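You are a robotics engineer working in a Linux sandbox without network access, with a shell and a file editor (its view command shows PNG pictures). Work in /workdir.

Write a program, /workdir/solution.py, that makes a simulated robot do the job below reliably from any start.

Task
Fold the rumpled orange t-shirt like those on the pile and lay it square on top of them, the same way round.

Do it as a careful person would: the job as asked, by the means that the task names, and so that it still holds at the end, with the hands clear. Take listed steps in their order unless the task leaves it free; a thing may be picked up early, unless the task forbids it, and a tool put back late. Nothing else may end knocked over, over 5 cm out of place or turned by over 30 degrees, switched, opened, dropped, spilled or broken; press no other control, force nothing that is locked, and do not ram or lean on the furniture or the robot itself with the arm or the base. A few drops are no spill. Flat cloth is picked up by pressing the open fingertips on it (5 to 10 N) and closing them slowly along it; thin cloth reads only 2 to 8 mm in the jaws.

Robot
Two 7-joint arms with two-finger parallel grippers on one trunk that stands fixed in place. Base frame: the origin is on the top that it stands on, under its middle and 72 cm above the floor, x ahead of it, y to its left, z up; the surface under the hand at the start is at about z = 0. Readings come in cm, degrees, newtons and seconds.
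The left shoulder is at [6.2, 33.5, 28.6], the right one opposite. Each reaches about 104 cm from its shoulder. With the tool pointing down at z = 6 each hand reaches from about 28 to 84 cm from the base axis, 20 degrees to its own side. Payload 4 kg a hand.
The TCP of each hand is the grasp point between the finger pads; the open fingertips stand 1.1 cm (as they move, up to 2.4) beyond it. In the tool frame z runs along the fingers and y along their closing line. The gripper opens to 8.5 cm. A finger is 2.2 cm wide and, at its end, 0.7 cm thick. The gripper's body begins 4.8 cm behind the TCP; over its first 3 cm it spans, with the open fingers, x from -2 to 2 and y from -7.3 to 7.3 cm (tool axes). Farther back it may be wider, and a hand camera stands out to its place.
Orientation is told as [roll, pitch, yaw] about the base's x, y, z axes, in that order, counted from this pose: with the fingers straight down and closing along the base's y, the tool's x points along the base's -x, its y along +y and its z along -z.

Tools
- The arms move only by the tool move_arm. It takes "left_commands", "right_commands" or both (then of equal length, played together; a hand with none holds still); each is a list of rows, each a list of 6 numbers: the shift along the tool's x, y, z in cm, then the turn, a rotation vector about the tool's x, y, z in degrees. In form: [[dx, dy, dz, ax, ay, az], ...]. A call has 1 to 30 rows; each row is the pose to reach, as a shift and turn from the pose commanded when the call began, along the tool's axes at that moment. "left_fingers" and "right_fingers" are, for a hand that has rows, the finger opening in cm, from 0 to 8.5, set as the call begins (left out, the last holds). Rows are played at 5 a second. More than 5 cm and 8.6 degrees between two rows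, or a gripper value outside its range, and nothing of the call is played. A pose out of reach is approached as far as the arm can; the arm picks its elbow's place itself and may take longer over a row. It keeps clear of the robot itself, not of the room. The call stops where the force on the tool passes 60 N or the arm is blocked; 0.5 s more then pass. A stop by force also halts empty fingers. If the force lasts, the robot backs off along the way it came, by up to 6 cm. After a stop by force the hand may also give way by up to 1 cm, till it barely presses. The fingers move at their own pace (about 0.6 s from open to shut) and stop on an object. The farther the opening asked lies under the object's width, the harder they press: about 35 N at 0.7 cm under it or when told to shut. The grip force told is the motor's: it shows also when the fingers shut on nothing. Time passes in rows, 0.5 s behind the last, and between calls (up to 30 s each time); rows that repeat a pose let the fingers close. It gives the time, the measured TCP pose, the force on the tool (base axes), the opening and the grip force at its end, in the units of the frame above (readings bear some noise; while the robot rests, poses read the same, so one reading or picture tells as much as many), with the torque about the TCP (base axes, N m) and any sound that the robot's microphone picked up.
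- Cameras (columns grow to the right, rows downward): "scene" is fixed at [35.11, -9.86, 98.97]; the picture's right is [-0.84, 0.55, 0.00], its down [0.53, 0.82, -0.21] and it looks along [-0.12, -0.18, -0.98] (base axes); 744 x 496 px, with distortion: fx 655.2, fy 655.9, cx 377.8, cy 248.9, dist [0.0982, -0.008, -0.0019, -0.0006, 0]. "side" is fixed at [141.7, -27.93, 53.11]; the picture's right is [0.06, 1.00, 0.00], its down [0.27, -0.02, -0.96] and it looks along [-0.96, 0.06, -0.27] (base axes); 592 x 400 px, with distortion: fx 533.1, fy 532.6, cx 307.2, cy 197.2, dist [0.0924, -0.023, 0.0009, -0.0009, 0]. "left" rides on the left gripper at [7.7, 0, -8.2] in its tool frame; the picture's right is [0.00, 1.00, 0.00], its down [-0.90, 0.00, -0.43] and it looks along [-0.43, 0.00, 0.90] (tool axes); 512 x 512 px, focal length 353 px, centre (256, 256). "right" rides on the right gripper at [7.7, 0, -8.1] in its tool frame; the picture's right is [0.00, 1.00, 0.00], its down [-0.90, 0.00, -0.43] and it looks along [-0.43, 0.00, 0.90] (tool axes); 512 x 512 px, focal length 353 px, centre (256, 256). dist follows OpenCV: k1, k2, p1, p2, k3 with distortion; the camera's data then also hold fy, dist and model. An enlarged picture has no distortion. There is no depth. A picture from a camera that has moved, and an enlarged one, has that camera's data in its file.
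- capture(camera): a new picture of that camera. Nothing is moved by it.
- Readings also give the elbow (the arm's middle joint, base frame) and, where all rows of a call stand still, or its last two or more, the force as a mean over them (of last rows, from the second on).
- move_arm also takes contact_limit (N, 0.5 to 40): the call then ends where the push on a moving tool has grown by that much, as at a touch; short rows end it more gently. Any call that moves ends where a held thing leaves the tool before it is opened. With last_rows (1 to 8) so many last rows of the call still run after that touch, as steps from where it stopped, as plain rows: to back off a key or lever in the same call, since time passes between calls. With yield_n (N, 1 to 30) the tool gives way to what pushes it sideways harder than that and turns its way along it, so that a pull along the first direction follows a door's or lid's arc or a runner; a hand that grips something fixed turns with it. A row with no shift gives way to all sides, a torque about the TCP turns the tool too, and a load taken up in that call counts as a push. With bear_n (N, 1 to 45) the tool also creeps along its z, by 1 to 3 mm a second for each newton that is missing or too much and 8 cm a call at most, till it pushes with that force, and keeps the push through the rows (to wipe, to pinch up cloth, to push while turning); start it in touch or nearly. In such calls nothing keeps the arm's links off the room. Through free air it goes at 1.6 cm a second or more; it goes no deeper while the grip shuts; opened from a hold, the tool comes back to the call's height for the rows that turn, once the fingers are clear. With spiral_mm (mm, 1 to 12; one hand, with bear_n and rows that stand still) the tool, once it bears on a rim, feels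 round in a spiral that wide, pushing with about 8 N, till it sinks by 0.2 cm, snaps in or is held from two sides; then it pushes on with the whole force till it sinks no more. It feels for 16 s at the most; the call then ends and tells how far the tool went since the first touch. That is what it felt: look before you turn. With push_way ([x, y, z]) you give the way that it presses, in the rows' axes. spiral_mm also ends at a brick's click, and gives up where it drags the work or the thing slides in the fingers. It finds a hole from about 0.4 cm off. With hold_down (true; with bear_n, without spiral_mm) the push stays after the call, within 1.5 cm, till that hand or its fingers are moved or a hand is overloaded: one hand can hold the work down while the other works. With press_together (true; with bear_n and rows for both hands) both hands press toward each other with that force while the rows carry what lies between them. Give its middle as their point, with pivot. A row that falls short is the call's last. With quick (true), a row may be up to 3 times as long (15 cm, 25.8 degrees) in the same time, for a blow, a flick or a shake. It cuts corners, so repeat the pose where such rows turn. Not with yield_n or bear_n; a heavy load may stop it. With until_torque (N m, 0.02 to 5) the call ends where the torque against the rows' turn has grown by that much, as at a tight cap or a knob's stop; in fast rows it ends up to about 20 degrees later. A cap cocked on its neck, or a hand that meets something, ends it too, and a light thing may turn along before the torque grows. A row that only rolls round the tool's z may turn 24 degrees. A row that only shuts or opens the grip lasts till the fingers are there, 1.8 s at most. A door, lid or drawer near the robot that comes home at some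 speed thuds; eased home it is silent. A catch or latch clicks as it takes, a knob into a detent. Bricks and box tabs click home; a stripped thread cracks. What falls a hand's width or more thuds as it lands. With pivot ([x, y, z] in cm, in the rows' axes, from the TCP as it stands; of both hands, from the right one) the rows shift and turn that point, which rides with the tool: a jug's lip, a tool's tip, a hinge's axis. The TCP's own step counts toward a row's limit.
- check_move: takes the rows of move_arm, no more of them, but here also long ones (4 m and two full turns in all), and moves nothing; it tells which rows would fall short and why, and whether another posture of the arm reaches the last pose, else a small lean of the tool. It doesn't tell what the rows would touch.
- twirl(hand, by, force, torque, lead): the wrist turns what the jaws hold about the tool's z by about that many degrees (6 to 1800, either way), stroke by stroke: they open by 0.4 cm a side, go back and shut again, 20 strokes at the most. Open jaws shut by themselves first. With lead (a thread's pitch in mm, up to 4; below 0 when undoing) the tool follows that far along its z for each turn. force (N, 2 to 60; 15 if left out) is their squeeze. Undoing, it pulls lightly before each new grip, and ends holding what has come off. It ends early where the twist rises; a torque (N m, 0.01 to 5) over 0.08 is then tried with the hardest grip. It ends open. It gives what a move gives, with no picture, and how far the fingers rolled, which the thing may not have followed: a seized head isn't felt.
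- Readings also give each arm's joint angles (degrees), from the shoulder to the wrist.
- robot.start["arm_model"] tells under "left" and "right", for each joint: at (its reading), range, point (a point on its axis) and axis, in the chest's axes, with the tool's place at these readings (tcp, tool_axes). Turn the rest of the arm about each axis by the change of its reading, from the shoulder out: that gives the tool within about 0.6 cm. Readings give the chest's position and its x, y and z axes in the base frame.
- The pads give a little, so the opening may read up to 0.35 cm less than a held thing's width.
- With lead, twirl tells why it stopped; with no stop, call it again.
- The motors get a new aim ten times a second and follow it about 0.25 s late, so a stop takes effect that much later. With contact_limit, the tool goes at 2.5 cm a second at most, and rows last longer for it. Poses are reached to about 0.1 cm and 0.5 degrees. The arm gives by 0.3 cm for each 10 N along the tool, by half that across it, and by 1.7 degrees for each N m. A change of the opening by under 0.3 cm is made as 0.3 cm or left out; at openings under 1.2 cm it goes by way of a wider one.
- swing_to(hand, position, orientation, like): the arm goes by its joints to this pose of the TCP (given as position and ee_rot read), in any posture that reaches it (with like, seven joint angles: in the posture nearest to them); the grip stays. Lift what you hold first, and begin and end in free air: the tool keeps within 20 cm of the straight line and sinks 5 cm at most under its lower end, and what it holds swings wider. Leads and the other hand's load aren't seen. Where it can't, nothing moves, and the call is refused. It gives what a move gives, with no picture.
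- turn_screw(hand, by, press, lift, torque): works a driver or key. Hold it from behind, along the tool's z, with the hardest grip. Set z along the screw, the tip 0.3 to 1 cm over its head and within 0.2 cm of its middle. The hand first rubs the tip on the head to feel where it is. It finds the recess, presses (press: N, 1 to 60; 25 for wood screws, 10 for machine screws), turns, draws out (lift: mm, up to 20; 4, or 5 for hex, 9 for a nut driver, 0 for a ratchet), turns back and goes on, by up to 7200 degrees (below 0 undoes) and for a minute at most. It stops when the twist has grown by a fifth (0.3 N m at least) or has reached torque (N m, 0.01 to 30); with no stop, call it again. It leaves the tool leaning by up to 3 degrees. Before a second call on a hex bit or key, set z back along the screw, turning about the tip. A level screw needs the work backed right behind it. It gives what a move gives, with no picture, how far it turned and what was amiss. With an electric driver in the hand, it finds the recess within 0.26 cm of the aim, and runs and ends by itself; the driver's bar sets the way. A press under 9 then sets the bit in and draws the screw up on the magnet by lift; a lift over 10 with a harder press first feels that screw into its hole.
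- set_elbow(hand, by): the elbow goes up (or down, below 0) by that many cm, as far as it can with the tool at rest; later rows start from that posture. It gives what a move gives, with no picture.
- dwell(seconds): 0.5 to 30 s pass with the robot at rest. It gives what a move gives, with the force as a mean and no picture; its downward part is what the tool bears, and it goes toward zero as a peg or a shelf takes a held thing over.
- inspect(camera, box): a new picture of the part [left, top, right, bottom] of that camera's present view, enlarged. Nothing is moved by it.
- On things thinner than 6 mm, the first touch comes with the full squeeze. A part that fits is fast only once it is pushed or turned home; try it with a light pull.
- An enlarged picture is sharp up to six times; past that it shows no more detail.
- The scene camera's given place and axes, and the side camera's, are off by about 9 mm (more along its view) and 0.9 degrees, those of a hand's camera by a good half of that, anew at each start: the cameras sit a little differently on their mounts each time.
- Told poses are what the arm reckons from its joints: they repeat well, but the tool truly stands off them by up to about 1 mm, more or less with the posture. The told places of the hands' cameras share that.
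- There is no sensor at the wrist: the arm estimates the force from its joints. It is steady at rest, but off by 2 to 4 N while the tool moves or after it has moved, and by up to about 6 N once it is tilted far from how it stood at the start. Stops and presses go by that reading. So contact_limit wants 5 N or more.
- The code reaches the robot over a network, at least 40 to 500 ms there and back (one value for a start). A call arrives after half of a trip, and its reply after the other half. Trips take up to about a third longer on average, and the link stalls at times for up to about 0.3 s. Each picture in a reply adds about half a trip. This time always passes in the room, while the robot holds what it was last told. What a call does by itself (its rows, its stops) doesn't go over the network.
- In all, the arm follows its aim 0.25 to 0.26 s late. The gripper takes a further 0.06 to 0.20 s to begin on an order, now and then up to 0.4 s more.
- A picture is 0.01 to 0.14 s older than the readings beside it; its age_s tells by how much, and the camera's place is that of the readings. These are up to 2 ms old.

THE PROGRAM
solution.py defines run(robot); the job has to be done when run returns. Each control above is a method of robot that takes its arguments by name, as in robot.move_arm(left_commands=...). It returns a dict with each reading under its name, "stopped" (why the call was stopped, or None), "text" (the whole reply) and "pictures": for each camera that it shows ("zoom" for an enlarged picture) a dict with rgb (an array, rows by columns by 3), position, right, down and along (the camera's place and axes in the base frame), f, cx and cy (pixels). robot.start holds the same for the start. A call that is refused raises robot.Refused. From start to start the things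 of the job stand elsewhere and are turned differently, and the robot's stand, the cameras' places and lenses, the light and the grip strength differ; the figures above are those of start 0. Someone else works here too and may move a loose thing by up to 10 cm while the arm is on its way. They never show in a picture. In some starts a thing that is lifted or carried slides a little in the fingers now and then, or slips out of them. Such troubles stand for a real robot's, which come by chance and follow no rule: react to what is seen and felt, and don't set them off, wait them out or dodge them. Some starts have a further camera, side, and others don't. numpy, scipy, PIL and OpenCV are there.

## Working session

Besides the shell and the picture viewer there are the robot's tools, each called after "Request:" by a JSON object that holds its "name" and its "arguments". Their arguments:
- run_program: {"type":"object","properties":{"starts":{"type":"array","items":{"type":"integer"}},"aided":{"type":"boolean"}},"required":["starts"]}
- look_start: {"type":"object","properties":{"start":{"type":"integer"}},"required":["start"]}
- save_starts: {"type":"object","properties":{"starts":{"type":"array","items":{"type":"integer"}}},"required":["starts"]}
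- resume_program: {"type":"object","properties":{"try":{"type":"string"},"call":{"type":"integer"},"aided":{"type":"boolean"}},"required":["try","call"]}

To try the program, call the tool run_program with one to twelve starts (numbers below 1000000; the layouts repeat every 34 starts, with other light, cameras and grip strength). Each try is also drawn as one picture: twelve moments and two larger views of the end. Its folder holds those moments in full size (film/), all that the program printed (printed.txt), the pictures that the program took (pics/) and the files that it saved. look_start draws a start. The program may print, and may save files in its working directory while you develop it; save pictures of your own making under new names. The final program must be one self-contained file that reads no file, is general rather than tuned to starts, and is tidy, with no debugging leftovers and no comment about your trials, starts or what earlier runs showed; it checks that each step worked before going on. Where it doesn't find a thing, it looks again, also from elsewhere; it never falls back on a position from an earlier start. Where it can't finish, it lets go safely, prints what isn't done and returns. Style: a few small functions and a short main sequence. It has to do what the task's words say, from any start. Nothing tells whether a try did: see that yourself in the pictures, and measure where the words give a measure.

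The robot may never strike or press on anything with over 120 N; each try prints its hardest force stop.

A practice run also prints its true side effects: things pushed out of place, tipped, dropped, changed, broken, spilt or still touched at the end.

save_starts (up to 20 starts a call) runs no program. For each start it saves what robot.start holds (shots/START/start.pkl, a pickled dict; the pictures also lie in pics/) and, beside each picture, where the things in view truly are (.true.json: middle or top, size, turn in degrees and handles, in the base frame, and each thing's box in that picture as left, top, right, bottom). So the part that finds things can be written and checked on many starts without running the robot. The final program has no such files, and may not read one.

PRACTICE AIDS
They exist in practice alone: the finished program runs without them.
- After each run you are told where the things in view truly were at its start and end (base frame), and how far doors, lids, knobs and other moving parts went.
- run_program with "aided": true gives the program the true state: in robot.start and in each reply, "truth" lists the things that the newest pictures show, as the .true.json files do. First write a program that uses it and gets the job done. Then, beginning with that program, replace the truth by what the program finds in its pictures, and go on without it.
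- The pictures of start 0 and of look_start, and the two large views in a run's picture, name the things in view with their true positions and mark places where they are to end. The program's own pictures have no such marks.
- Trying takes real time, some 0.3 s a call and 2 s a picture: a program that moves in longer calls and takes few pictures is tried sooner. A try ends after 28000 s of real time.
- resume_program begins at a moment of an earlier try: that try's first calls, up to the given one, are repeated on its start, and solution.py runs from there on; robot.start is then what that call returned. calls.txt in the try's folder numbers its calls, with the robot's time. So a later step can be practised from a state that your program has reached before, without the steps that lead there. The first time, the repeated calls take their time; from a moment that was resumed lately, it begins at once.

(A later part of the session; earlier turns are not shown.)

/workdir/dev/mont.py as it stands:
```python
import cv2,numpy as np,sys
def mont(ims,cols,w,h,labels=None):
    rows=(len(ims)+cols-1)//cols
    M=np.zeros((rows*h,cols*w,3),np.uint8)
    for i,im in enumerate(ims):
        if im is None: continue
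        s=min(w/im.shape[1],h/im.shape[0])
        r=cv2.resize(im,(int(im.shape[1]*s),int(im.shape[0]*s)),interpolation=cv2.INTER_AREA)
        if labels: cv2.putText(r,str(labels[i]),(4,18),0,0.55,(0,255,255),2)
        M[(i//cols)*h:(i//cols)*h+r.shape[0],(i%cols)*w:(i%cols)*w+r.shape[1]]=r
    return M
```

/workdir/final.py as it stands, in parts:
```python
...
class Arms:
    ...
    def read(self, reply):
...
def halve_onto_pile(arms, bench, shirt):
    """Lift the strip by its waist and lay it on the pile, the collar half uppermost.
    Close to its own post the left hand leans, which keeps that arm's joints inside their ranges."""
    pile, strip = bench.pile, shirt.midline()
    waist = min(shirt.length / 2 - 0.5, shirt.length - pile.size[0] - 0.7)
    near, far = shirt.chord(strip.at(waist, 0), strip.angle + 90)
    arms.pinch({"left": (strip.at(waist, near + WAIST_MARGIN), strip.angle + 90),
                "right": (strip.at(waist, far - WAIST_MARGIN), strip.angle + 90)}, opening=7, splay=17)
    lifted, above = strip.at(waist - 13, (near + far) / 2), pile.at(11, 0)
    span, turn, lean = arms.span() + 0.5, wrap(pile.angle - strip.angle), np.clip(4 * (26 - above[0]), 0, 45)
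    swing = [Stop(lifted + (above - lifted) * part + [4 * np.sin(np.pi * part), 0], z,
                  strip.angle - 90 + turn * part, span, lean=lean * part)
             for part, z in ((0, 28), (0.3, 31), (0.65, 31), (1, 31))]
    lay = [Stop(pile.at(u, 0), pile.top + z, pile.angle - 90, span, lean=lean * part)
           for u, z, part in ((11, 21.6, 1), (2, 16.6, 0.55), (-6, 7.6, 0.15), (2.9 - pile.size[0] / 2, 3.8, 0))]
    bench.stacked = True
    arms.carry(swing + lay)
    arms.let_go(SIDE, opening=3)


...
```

```bash
cd /workdir && sed -n 332,492p final.py
```

```text
    def rows_along(self, paths):
        """Poses in steps that move_arm accepts, as an array [row, hand, pose]."""
        stops = np.array([[self.pose[hand]] + [np.r_[pose, 0, 0][:6] for pose in path]
                          for hand, path in paths.items()]).swapaxes(0, 1)
        rows = [stops[0]]
        for begin, end in zip(stops, stops[1:]):
            for count in range(int(norm((end - begin)[:, :3], axis=1).max() / 4.5) + 1, 90):
                leg = [[reachable(hand, pose) for hand, pose in zip(paths, poses)]
                       for poses in np.linspace(begin, end, count + 1)[1:]]
                steps = np.diff([rows[-1]] + leg, axis=0)
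                if norm(steps[..., :3], axis=2).max() <= 4.7 and norm(steps[..., 3:], axis=2).max() <= 8:
                    break
            rows += leg
        return np.array(rows[1:])

    def move(self, paths, opening=None, rest=0, **options):
        """Take each hand through its list of poses, then rest there for some rows."""
        rows = self.rows_along(paths)
        rows = np.concatenate([rows] + [rows[-1:]] * rest)
        while len(rows):
            turned = np.cumsum(norm(np.diff(rows[:30, :, 3:], axis=0), axis=2).max(1))
            part, rows = np.split(rows, [1 + np.searchsorted(turned, 160)])
            for hand, poses in zip(paths, part.swapaxes(0, 1)):
                axes = tool_axes(self.pose[hand])
                options[hand + "_commands"] = [
                    np.r_[(pose - self.pose[hand])[:3] @ axes,
                          Rotation.from_matrix(axes.T @ tool_axes(pose)).as_rotvec(degrees=True)].tolist()
                    for pose in poses]
                if opening is not None:
                    options[hand + "_fingers"] = opening
            try:
                self.read(self.robot.move_arm(**options))
            except self.robot.Refused as refusal:
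                raise Trouble(f"a move was refused: {refusal}")
            missed = max(norm((self.pose[hand] - pose)[:3]) for hand, pose in zip(paths, part[-1]))
            self.check(missed > 3 and "bear_n" not in options)

    def check(self, fell_short=False):
        empty = {hand for hand in self.holding if self.layers(hand) < 0.6}
        self.holding -= empty
        if empty:
            raise Trouble("no cloth in the " + " and ".join(sorted(empty)) + " hand")
        if self.reply["stopped"] or fell_short:
            raise Trouble(f"a move ended early: {self.reply['stopped'] or 'out of reach'}")

    def home(self):
        """Bring both empty hands to a posture with every joint well inside its range."""
        for hand in ("right", "left"):
            try:
                self.read(self.robot.swing_to(hand=hand, position=[45, 25 * SIDE[hand], 35],
                                              orientation=[0, 0, 180], like=[10, 13, 0, 88, 0, 80, -12]))
            except self.robot.Refused:
                continue

    def look(self, hand, place, height=58, yaw=None):
        """A picture from straight above the place; an idle other hand is parked out of the way."""
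        if not self.holding and max(abs(self.reply[arm + "_joint angles"][2]) for arm in SIDE) > 55:
            self.move({"left": [[42, 25, 40, 180]], "right": [[42, -25, 40, 180]]})
            self.home()
        if yaw is None:
            aside = np.degrees(np.arccos(np.clip((place[0] - 24.5) / 16.7, 0, 1)))
            yaw = 180 - SIDE[hand] * max(SIDE[hand] * (180 - natural_yaw(hand, np.array(place))), aside)
        ahead = -direction(yaw)
        paths = {hand: [np.r_[place - 3.4 * ahead, height - 10.7, yaw, CAMERA_TILT * ahead]]}
        if not self.holding:
            paths[OTHER[hand]] = [PARKED[OTHER[hand]]]
        self.move(paths, opening=8.5, rest=1)
        picture = dict(self.robot.capture(camera=hand)["pictures"][hand])
        error = self.camera_error[hand]
        picture["cx"], picture["cy"] = picture["cx"] + error[0], picture["cy"] + error[1]
        picture["position"] = picture["position"] + error[2] * np.array(picture["along"])
        return picture

    def feel_height(self, hand, place, below):
        """The height of a surface somewhat below the given one, found by a light touch."""
        pose = reachable(hand, [*place, below + OPEN_TIPS, natural_yaw(hand, place)])
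        self.move({hand: [pose]}, opening=8.5)
        self.move({hand: [self.pose[hand]]}, rest=24, bear_n=7)
        height = self.pose[hand][2] - OPEN_TIPS
        self.move({hand: [raised(self.pose[hand], 10)]})
        return height

    def pinch(self, spots, opening=3.0, level=0.0, splay=0):
        """Pinch up a ridge at each spot, given as its place and the heading of the ridge."""
        places = {hand: spots.get(hand, [self.pose[hand][:2]])[0] for hand in SIDE}
        apart, poses = places["left"] - places["right"], {}
        for hand, (place, ridge) in spots.items():
            yaw = natural_yaw(hand, place)
            yaw += wrap(ridge - yaw, 180)
            lean = -SIDE[hand] * splay * apart / norm(apart)
            poses[hand] = raised(reachable(hand, [*place, level + 2, yaw, *lean], direction(yaw)), 1.6)
        if norm(apart) < 12.5 - splay / 4 or apart[1] < -5:
            raise Trouble("the hands would be in each other's way")
        self.move({hand: [raised(pose, 12), pose] for hand, pose in poses.items()}, opening)
        self.move({hand: [self.pose[hand]] for hand in spots}, rest=8, bear_n=10)
        self.move({hand: [self.pose[hand]] for hand in spots}, 0, rest=2, bear_n=10)
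        self.holding |= set(spots)
        self.move({hand: [raised(self.pose[hand], 1.2)] for hand in spots})

    def carry(self, way, **options):
        """Carry with both hands through the stops; the hands turn with the line between them."""
        paths = {hand: [] for hand in SIDE}
        for stop in way:
            turn = wrap(stop.angle - heading(self.pose["left"] - self.pose["right"]))
            half = direction(stop.angle) * np.sqrt(stop.span ** 2 - stop.rise ** 2) / 2
            for hand, side in SIDE.items():
                yaw, lean = self.pose[hand][3], self.pose[hand][4:]
                lean = norm(lean) * direction(heading(lean) + turn)
                lean += (side > 0) * stop.lean * direction(stop.angle + 90)
                z = stop.z + (side < 0) * stop.rise
                paths[hand].append(np.r_[stop.middle + side * half, z, yaw + turn, lean])
        self.move(paths, **options)

    def tension(self):
        """The force with which the cloth draws the hands together."""
        pull = np.subtract(self.reply["right_ft_force"], self.reply["left_ft_force"])[:2] / 2
        return pull @ direction(heading(self.pose["left"] - self.pose["right"]))

    def lift_taut(self, most):
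        """Lift what both hands hold and stretch it till it pulls back; gives their distance."""
        left, right = self.pose["left"], self.pose["right"]
        span = norm((left - right)[:2]) + max(abs(left[2] - right[2]) - 11, 0)
        for _ in range(10):
            self.carry([Stop((left + right)[:2] / 2, 24, heading(left - right), span)], rest=2)
            tension = self.tension()
            if tension > 4 or span >= most:
                break
            span = min(span + (2.5 if tension < 2.3 else 1.2), most)
        return self.span() - max(tension - 4, 0) / 2

    def let_go(self, hands, opening=3.5):
        self.holding -= set(hands)
        self.move({hand: [self.pose[hand]] for hand in hands}, opening, rest=2)
        self.move({hand: [raised(self.pose[hand], 12)] for hand in hands})


# ---------------------------------------------------------------- finding things

class Bench:
    """What has been measured of the work place: the pile and the table's front edge."""

    def __init__(self, arms):
        self.arms = arms
        self.turns, self.last_hold, self.stacked = 0, [], False
        for place in ([36, 10], [36, 35], [36, -15], [50, 20]):
            self.pile = pile_in(arms.look("left", place), top=4.0)
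            if self.pile:
                break
        else:
            raise Trouble("no pile of folded shirts in view")
        self.calibrate()
        beside = self.pile.origin[1] - 25
        self.edge = table_edge(arms.look("left", [36, beside]), beside)

    def calibrate(self):
        """Sight the pile from three poses and touch it, to get its height and the errors of the left camera."""
        middle, top = self.pile.origin, self.pile.top
        pictures = [self.arms.look("left", middle + [0, aside], yaw=yaw)
                    for aside, yaw in ((-18, 110), (0, 100), (0, 260))]
        column, row = to_cells(middle).astype(int)
        patches = [Plan(picture, top).rgb[row - 48:row + 48, column - 48:column + 48, 2] for picture in pictures]
```

```bash
cd /workdir && sed -i 's|(2.9 - pile.size\[0\] / 2, 3.8, 0))|(2.9 - pile.size[0] / 2, 4.2, 0))|' final.py && grep -n "2.9 - pile" final.py && cp final.py solution.py && cp final.py dev/final_032.py && python3 -c "import ast;ast.parse(open('solution.py').read())" && python3 -m pyflakes solution.py 2>/dev/null; nproc; ls runs | tail -5
```

```text
695:           for u, z, part in ((11, 21.6, 1), (2, 16.6, 0.55), (-6, 7.6, 0.15), (2.9 - pile.size[0] / 2, 4.2, 0))]
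2
029_start1
029_start2
029_start3
030_start1041
031_start1041
```

Request:
{"name": "run_program", "arguments": {"starts": [2041,2044,2048,2056,2060,2062,2067,2068,2069,2071,2072,2073]}}

```text
start 2041: the program ran to its end; ended at 1983 s after 775 calls; force stops 2, the hardest at 60 N; side effects: club tee on the floor; picture: runs/032_start2041/film.png
truly, at the start (base frame, cm): orange t-shirt middle [20.8, -14.1, 3.3], its own corners (two of the hem, then the upper outer ends) [[24.6, -10.6, 3.5], [24.8, -13.1, 0.1], [19.0, -17.7, 0.1], [21.8, -2.1, 1.1]], the middle of its top edge [14.9, -11.7, 0.2], 17% lying open
truly, at the end (base frame, cm): orange t-shirt middle [49.6, 15.7, -70.2], its own corners (two of the hem, then the upper outer ends) [[69.8, 23.1, -71.8], [53.8, 30.2, -71.8], [45.6, 11.2, -71.9], [35.8, 25.8, -71.9]], the middle of its top edge [39.9, 12.1, -71.7], 33% lying open; folded orange t-shirt middle [27.0, 32.3, 3.1], turned 91.0 degrees; folded orange t-shirt middle [26.2, 31.8, 1.0], turned 89.0 degrees; thumb nut middle [17.5, 50.2, 1.2], turned -90.0 degrees; red spacer middle [12.5, 50.2, 2.1], turned 90.0 degrees; thumb nut middle [17.5, 54.2, 1.2], turned -90.0 degrees; red spacer middle [12.5, 54.2, 2.1], turned 90.0 degrees; arm parts board middle [26.8, 56.2, 1.1], turned 90.0 degrees; thumb nut middle [17.5, 58.2, 1.2], turned -90.0 degrees; red spacer middle [12.5, 58.2, 2.1], turned 90.0 degrees; blue motor arm middle [23.1, 56.6, 3.5], turned 90.0 degrees
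Trying again: a move was refused: row 9 steps farther than a row can; nothing moved.
Trying again: no end of the shirt trails clear of the hand.
Trying again: the shirt does not fall open.
Trying again: too little of the shirt lies on the table.
Trying again: too little of the shirt lies on the table.
Trying again: too little of the shirt lies on the table.
Trying again: too little of the shirt lies on the table.
Trying again: a move ended early: stopped in row 1 (right hand): the force on the tool passed its limit at 60 N (the readings are from after the stop); the commanded pose is now the measured one.
Trying again: a move ended early: stopped in row 2 (left hand): the force on the tool passed its limit at 60 N (the readings are from after the stop); the commanded pose is now the measured one.
Not done: the shirt does not lie neatly folded on the pile.

start 2044: the program ran to its end; ended at 483 s after 191 calls; force stops 0; side effects: none; picture: runs/032_start2044/film.png
truly, at the start (base frame, cm): orange t-shirt middle [26.3, -16.2, 3.3], its own corners (two of the hem, then the upper outer ends) [[27.9, -11.3, 3.5], [29.3, -13.3, 0.1], [26.5, -20.2, 0.1], [21.4, -5.2, 1.1]], the middle of its top edge [20.0, -16.9, 0.2], 18% lying open
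truly, at the end (base frame, cm): orange t-shirt middle [27.3, 27.0, 5.4], its own corners (two of the hem, then the upper outer ends) [[18.1, 21.5, 5.5], [16.8, 31.6, 4.8], [22.4, 25.6, 5.7], [20.8, 29.6, 5.9]], the middle of its top edge [15.3, 27.6, 4.2], 29% lying open; folded orange t-shirt middle [27.0, 27.3, 3.1], turned 91.0 degrees
The shirt lies folded on the pile.

start 2048: the program ran to its end; ended at 405 s after 166 calls; force stops 0; side effects: none; picture: runs/032_start2048/film.png
truly, at the start (base frame, cm): orange t-shirt middle [15.9, -7.8, 3.3], its own corners (two of the hem, then the upper outer ends) [[19.0, -3.6, 3.5], [19.7, -6.0, 0.1], [14.8, -11.7, 0.1], [14.7, 4.2, 1.1]], the middle of its top edge [9.7, -6.5, 0.2], 17% lying open
truly, at the end (base frame, cm): orange t-shirt middle [27.4, 32.1, 5.6], its own corners (two of the hem, then the upper outer ends) [[19.7, 26.8, 4.8], [15.4, 36.4, 4.9], [23.7, 30.7, 5.5], [20.4, 36.1, 5.3]], the middle of its top edge [15.1, 33.4, 4.4], 28% lying open; folded orange t-shirt middle [27.0, 32.3, 3.1], turned 91.0 degrees
The shirt lies folded on the pile.

start 2056: the program ran to its end; ended at 724 s after 274 calls; force stops 0; side effects: none; picture: runs/032_start2056/film.png
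truly, at the start (base frame, cm): orange t-shirt middle [28.4, -14.8, 3.3], its own corners (two of the hem, then the upper outer ends) [[32.6, -11.8, 3.5], [32.5, -14.3, 0.1], [26.2, -18.2, 0.1], [31.0, -3.1, 1.1]], the middle of its top edge [22.9, -11.7, 0.2], 18% lying open
truly, at the end (base frame, cm): orange t-shirt middle [27.0, 32.2, 5.4], its own corners (two of the hem, then the upper outer ends) [[17.4, 25.7, 5.3], [16.0, 39.6, 4.9], [21.6, 31.3, 5.4], [20.7, 32.7, 6.4]], the middle of its top edge [15.3, 31.6, 4.2], 29% lying open; folded orange t-shirt middle [27.0, 32.3, 3.1], turned 91.0 degrees
Trying again: a move ended early: stopped in row 10 (left hand): the arm was blocked (arm near the other arm); the commanded pose is now the measured one.
Trying again: too little of the shirt lies on the table.
The shirt lies folded on the pile.

start 2060: the program ran to its end; ended at 291 s after 120 calls; force stops 0; side effects: none; picture: runs/032_start2060/film.png
truly, at the start (base frame, cm): orange t-shirt middle [25.2, -29.6, 3.3], its own corners (two of the hem, then the upper outer ends) [[25.9, -24.5, 3.5], [27.7, -26.3, 0.1], [26.0, -33.5, 0.1], [18.5, -19.5, 1.1]], the middle of its top edge [19.1, -31.3, 0.2], 17% lying open; folded orange t-shirt middle [32.0, 17.3, 3.1], turned 91.0 degrees; folded orange t-shirt middle [31.2, 16.8, 1.0], turned 89.0 degrees
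truly, at the end (base frame, cm): orange t-shirt middle [32.0, 17.7, 5.3], its own corners (two of the hem, then the upper outer ends) [[22.0, 11.8, 4.7], [20.6, 21.9, 4.7], [26.0, 14.4, 5.0], [27.2, 20.6, 5.7]], the middle of its top edge [20.0, 18.0, 4.1], 28% lying open; folded orange t-shirt middle [32.0, 17.3, 3.1], turned 91.0 degrees
The shirt lies folded on the pile.

start 2062: the program ran to its end; ended at 730 s after 255 calls; force stops 0; side effects: none; picture: runs/032_start2062/film.png
truly, at the start (base frame, cm): orange t-shirt middle [34.7, -13.7, 3.3], its own corners (two of the hem, then the upper outer ends) [[35.5, -8.6, 3.5], [37.2, -10.4, 0.1], [35.5, -17.6, 0.1], [28.1, -3.6, 1.1]], the middle of its top edge [28.6, -15.3, 0.2], 17% lying open
truly, at the end (base frame, cm): orange t-shirt middle [37.3, 32.3, 5.3], its own corners (two of the hem, then the upper outer ends) [[27.7, 26.7, 4.7], [27.5, 44.1, 3.5], [33.8, 30.7, 4.6], [29.7, 34.2, 5.0]], the middle of its top edge [24.7, 32.6, 4.0], 30% lying open; wiring chart middle [5.1, -70.0, 13.3], turned 90.0 degrees; folded orange t-shirt middle [37.0, 32.3, 3.1], turned 91.0 degrees
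The shirt lies folded on the pile.

start 2067: the program ran to its end; ended at 1966 s after 824 calls; force stops 0; side effects: none; picture: runs/032_start2067/film.png
truly, at the start (base frame, cm): orange t-shirt middle [37.1, -19.3, 3.3], its own corners (two of the hem, then the upper outer ends) [[40.2, -15.2, 3.5], [40.9, -17.6, 0.1], [35.9, -23.1, 0.1], [36.1, -7.3, 1.1]], the middle of its top edge [30.9, -17.9, 0.2], 17% lying open; folded orange t-shirt middle [37.0, 22.3, 3.1], turned 91.0 degrees
truly, at the end (base frame, cm): orange t-shirt middle [44.3, -19.7, 0.7], its own corners (two of the hem, then the upper outer ends) [[33.4, 1.9, 1.3], [52.9, 4.6, 0.4], [47.1, -31.8, 1.3], [28.1, -27.6, 0.1]], the middle of its top edge [45.1, -40.4, 0.4], 71% lying open; folded orange t-shirt middle [37.0, 22.3, 3.1], turned 91.0 degrees; folded orange t-shirt middle [36.2, 21.8, 1.0], turned 89.0 degrees
Not done: the shirt does not lie neatly folded on the pile.

start 2068: the program ran to its end; ended at 1147 s after 445 calls; force stops 1, the hardest at 60 N; side effects: none; picture: runs/032_start2068/film.png
truly, at the start (base frame, cm): orange t-shirt middle [27.2, -22.8, 3.3], its own corners (two of the hem, then the upper outer ends) [[29.3, -18.0, 3.5], [30.5, -20.2, 0.1], [26.9, -26.8, 0.1], [23.5, -11.3, 1.1]], the middle of its top edge [20.9, -22.8, 0.2], 17% lying open; folded orange t-shirt middle [32.0, 17.3, 3.1], turned 91.0 degrees; folded orange t-shirt middle [31.2, 16.8, 1.0], turned 89.0 degrees
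truly, at the end (base frame, cm): orange t-shirt middle [32.4, 17.1, 5.5], its own corners (two of the hem, then the upper outer ends) [[26.8, 9.8, 6.2], [21.1, 22.8, 5.2], [28.0, 14.7, 5.5], [25.0, 17.4, 5.1]], the middle of its top edge [20.2, 17.5, 4.2], 28% lying open; folded orange t-shirt middle [32.0, 17.3, 3.1], turned 91.0 degrees
Trying again: a move ended early: stopped in row 1 (right hand): the force on the tool passed its limit at 60 N (the readings are from after the stop); the commanded pose is now the measured one.
The shirt lies folded on the pile.

start 2069: the program ran to its end; ended at 799 s after 331 calls; force stops 0; side effects: none; picture: runs/032_start2069/film.png
truly, at the start (base frame, cm): orange t-shirt middle [21.3, -13.7, 3.3], its own corners (two of the hem, then the upper outer ends) [[23.4, -9.0, 3.5], [24.6, -11.2, 0.1], [20.9, -17.7, 0.1], [17.7, -2.2, 1.1]], the middle of its top edge [14.9, -13.6, 0.2], 18% lying open
truly, at the end (base frame, cm): orange t-shirt middle [31.9, 26.7, 5.7], its own corners (two of the hem, then the upper outer ends) [[22.5, 21.2, 6.0], [22.4, 34.9, 4.4], [26.9, 24.7, 4.9], [27.3, 27.8, 5.2]], the middle of its top edge [19.9, 26.5, 4.1], 26% lying open; folded orange t-shirt middle [32.0, 27.3, 3.1], turned 91.0 degrees
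The shirt lies folded on the pile.

start 2071: the program ran to its end; ended at 605 s after 221 calls; force stops 0; side effects: none; picture: runs/032_start2071/film.png
truly, at the start (base frame, cm): orange t-shirt middle [28.9, -15.8, 3.3], its own corners (two of the hem, then the upper outer ends) [[30.5, -10.9, 3.5], [31.9, -13.0, 0.1], [29.0, -19.9, 0.1], [24.1, -4.8, 1.1]], the middle of its top edge [22.6, -16.4, 0.2], 17% lying open
truly, at the end (base frame, cm): orange t-shirt middle [37.3, 32.2, 5.4], its own corners (two of the hem, then the upper outer ends) [[29.7, 24.9, 6.0], [26.9, 40.4, 4.7], [32.6, 31.3, 4.7], [31.4, 29.6, 5.5]], the middle of its top edge [24.9, 32.2, 4.2], 29% lying open; wiring chart middle [5.1, -70.0, 13.3], turned 90.0 degrees; folded orange t-shirt middle [37.0, 32.3, 3.1], turned 91.0 degrees
Trying again: too little of the shirt lies on the table.
The shirt lies folded on the pile.

start 2072: the program ran to its end; ended at 385 s after 160 calls; force stops 0; side effects: none; picture: runs/032_start2072/film.png
truly, at the start (base frame, cm): orange t-shirt middle [31.2, -20.0, 3.3], its own corners (two of the hem, then the upper outer ends) [[35.0, -16.5, 3.5], [35.2, -19.0, 0.1], [29.4, -23.6, 0.1], [32.2, -8.0, 1.1]], the middle of its top edge [25.4, -17.6, 0.2], 18% lying open
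truly, at the end (base frame, cm): orange t-shirt middle [36.7, 27.1, 5.5], its own corners (two of the hem, then the upper outer ends) [[25.7, 20.6, 4.4], [28.3, 32.2, 5.5], [30.5, 22.6, 5.4], [31.9, 32.0, 6.6]], the middle of its top edge [24.6, 26.4, 3.4], 27% lying open; wiring chart middle [5.1, -75.0, 13.3], turned 90.0 degrees; folded orange t-shirt middle [37.0, 27.3, 3.1], turned 91.0 degrees
The shirt lies folded on the pile.

start 2073: the program ran to its end; ended at 505 s after 205 calls; force stops 0; side effects: none; picture: runs/032_start2073/film.png
truly, at the start (base frame, cm): orange t-shirt middle [28.6, -6.8, 3.3], its own corners (two of the hem, then the upper outer ends) [[31.4, -2.5, 3.5], [32.3, -4.9, 0.1], [27.7, -10.8, 0.1], [26.7, 5.0, 1.1]], the middle of its top edge [22.3, -5.9, 0.2], 17% lying open; folded orange t-shirt middle [37.0, 32.3, 3.1], turned 91.0 degrees
truly, at the end (base frame, cm): orange t-shirt middle [37.2, 31.9, 5.5], its own corners (two of the hem, then the upper outer ends) [[26.1, 24.4, 4.6], [27.7, 39.2, 4.6], [32.9, 28.5, 4.8], [32.1, 36.5, 6.3]], the middle of its top edge [24.8, 31.3, 3.8], 28% lying open; wiring chart middle [5.1, -70.0, 13.3], turned 90.0 degrees
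The shirt lies folded on the pile.
```

```bash
cd /workdir; cat dev/k.py; cat dev/p.py
```

```text
# k.py run start:call ... : zoom of pile looks
import sys; sys.path.insert(0,'/workdir/dev')
from p import *
def zoomp(p,c,z=5.5,px=.07,r=18):
    X,Y=np.meshgrid(np.arange(c[0]-r,c[0]+r,px),np.arange(c[1]-r,c[1]+r,px),indexing='ij')
    return cv2.remap(p['rgb'],(project(p,np.dstack([X,Y,np.full_like(X,z)]))-.5).astype('f4'),None,cv2.INTER_CUBIC)[...,::-1].copy()
if __name__=='__main__':
  ims=[];names=[]
  for a in sys.argv[2:]:
    st,c=a.split(':'); P=pics(sys.argv[1],st); i=len(P)-1 if c=='e' else [p['call'] for p in P].index(int(c))
    f=None
    for q in P[i-1::-1]:
        if q['hand']=='left' and q['position'][2]>50 and q['position'][1]>10:
            f=pile_in(q,4.05)
            if f: break
    px=.07; im=zoomp(P[i],f.origin)
    for m,col in((0,(255,255,0)),(2.5,(255,0,0))):
        q=(np.array([[1,1],[1,-1],[-1,-1],[-1,1]])*[12.2+m,10.75+m]@f.axes+18)/px; cv2.polylines(im,[q[:,::-1].astype('i4')],True,col,1)
    ims.append(im); names.append(a)
  cv2.imwrite('/workdir/dev/v1.png',mont(ims,min(4,len(ims)),460,460,names))
#!/usr/bin/env python3
# p.py run start [first last [cols w]] : plans of the pictures of a plain run (skips pile looks)
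import sys,glob,json,os,numpy as np,cv2
sys.path.insert(0,'/workdir'); sys.path.insert(0,'/workdir/dev')
from final import *
from mont import mont
np.set_printoptions(precision=1,suppress=True,linewidth=200)
def pics(run,start):
    d=f'/workdir/runs/{int(run):03d}_start{start}'
    caps=[l.split() for l in open(d+'/calls.txt') if 'capture' in l]
    fs=sorted([f for f in glob.glob(d+'/pics/*.png') if not os.path.basename(f).startswith('000_')],key=lambda f:int(os.path.basename(f).split('_')[0]))
    out=[]
    for f,c in zip(fs,caps):
        p={k:(np.array(v) if isinstance(v,list) else v) for k,v in json.load(open(f[:-3]+'json')).items()}
        p['rgb']=cv2.imread(f)[...,::-1].copy(); p['call']=int(c[0]); p['t']=float(c[1]); p['hand']=f.split('_')[-1][:-4]; out.append(p)
    return out
def ortho(p,z=.4):
    ground=to_cm(np.dstack(np.indices(PLAN_SHAPE)[::-1])); px=project(p,np.dstack([ground,np.full(PLAN_SHAPE,z)]))-.5
    return cv2.remap(p['rgb'],px.astype('f4'),None,cv2.INTER_LINEAR)[...,::-1].copy()
if __name__=='__main__':
    a=sys.argv[1:]; P=pics(a[0],a[1]); lo,hi=(float(a[2]),float(a[3])) if len(a)>2 else (0,9999)
    cols,w=(int(a[4]),int(a[5])) if len(a)>4 else (6,320)
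    py=P[2]['position'][1]; ims=[];names=[]
    for i,p in enumerate(P):
        if i<5 or not lo<=p['t']<=hi: continue
        if p['hand']=='left' and abs(p['position'][1]-py)<4 and p['position'][2]>54 and not os.environ.get('ALL'): continue
        ims.append(ortho(p)[50:365,70:600]); names.append('%s c%d %ds'%(p['hand'][0],p['call'],p['t']))
    cv2.imwrite('/workdir/dev/v.png',mont(ims,cols,w,int(w*315/530),names))
```

View /workdir/runs/032_start2041/film.png

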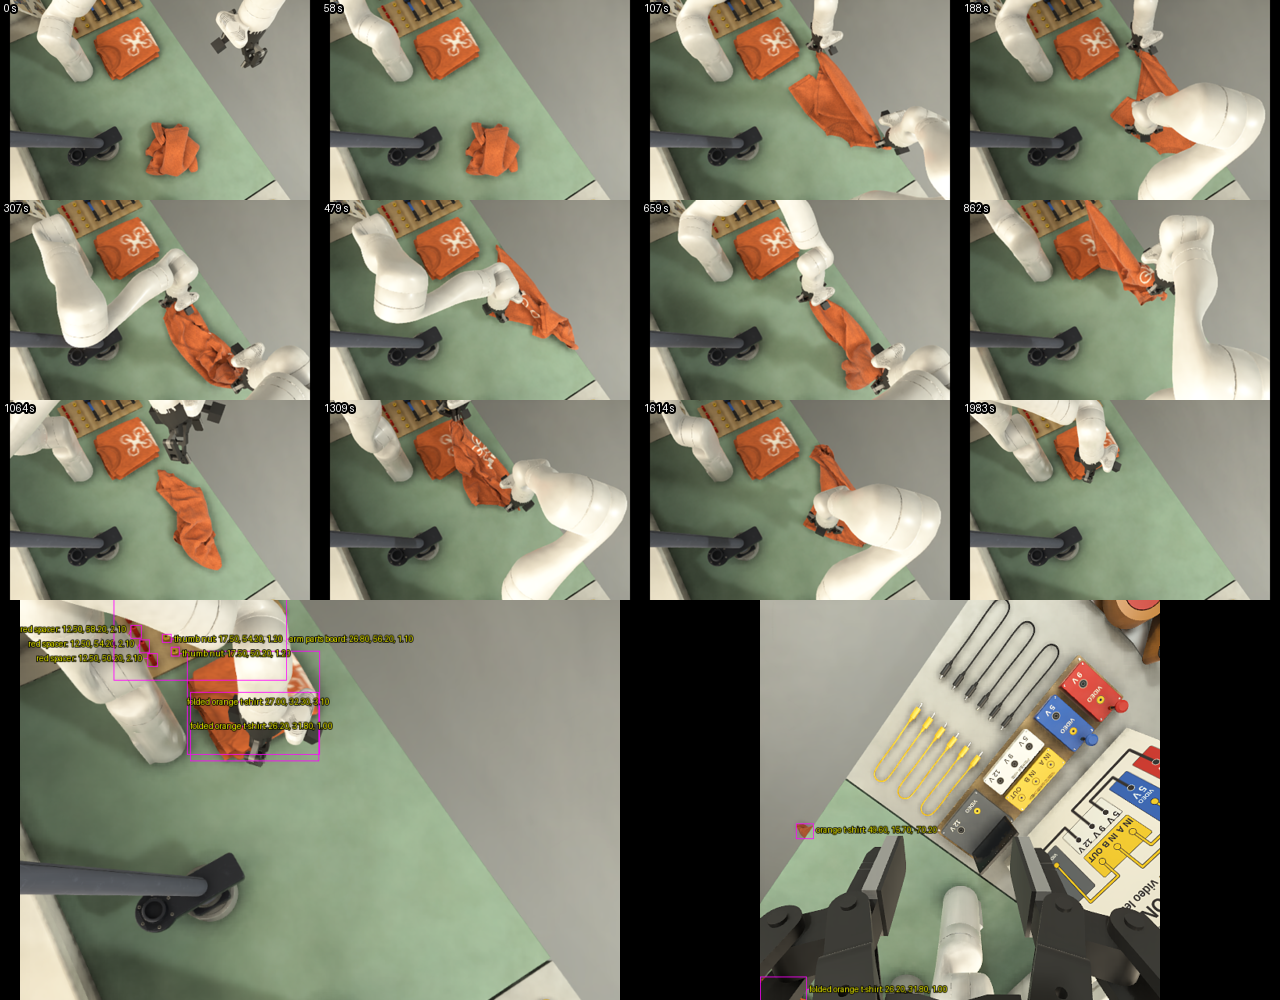

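```bash
cd /workdir && python3 dev/k.py 32 2044:e 2048:e 2056:e 2060:e 2062:e 2068:e 2069:e 2071:e 2072:e 2073:e && python3 dev/p.py 32 2041 0 2000 8 240 && cp dev/v.png dev/v2041.png && python3 dev/p.py 32 2067 0 2000 8 240 && cp dev/v.png dev/v2067.png
```

```text
(no output)
```

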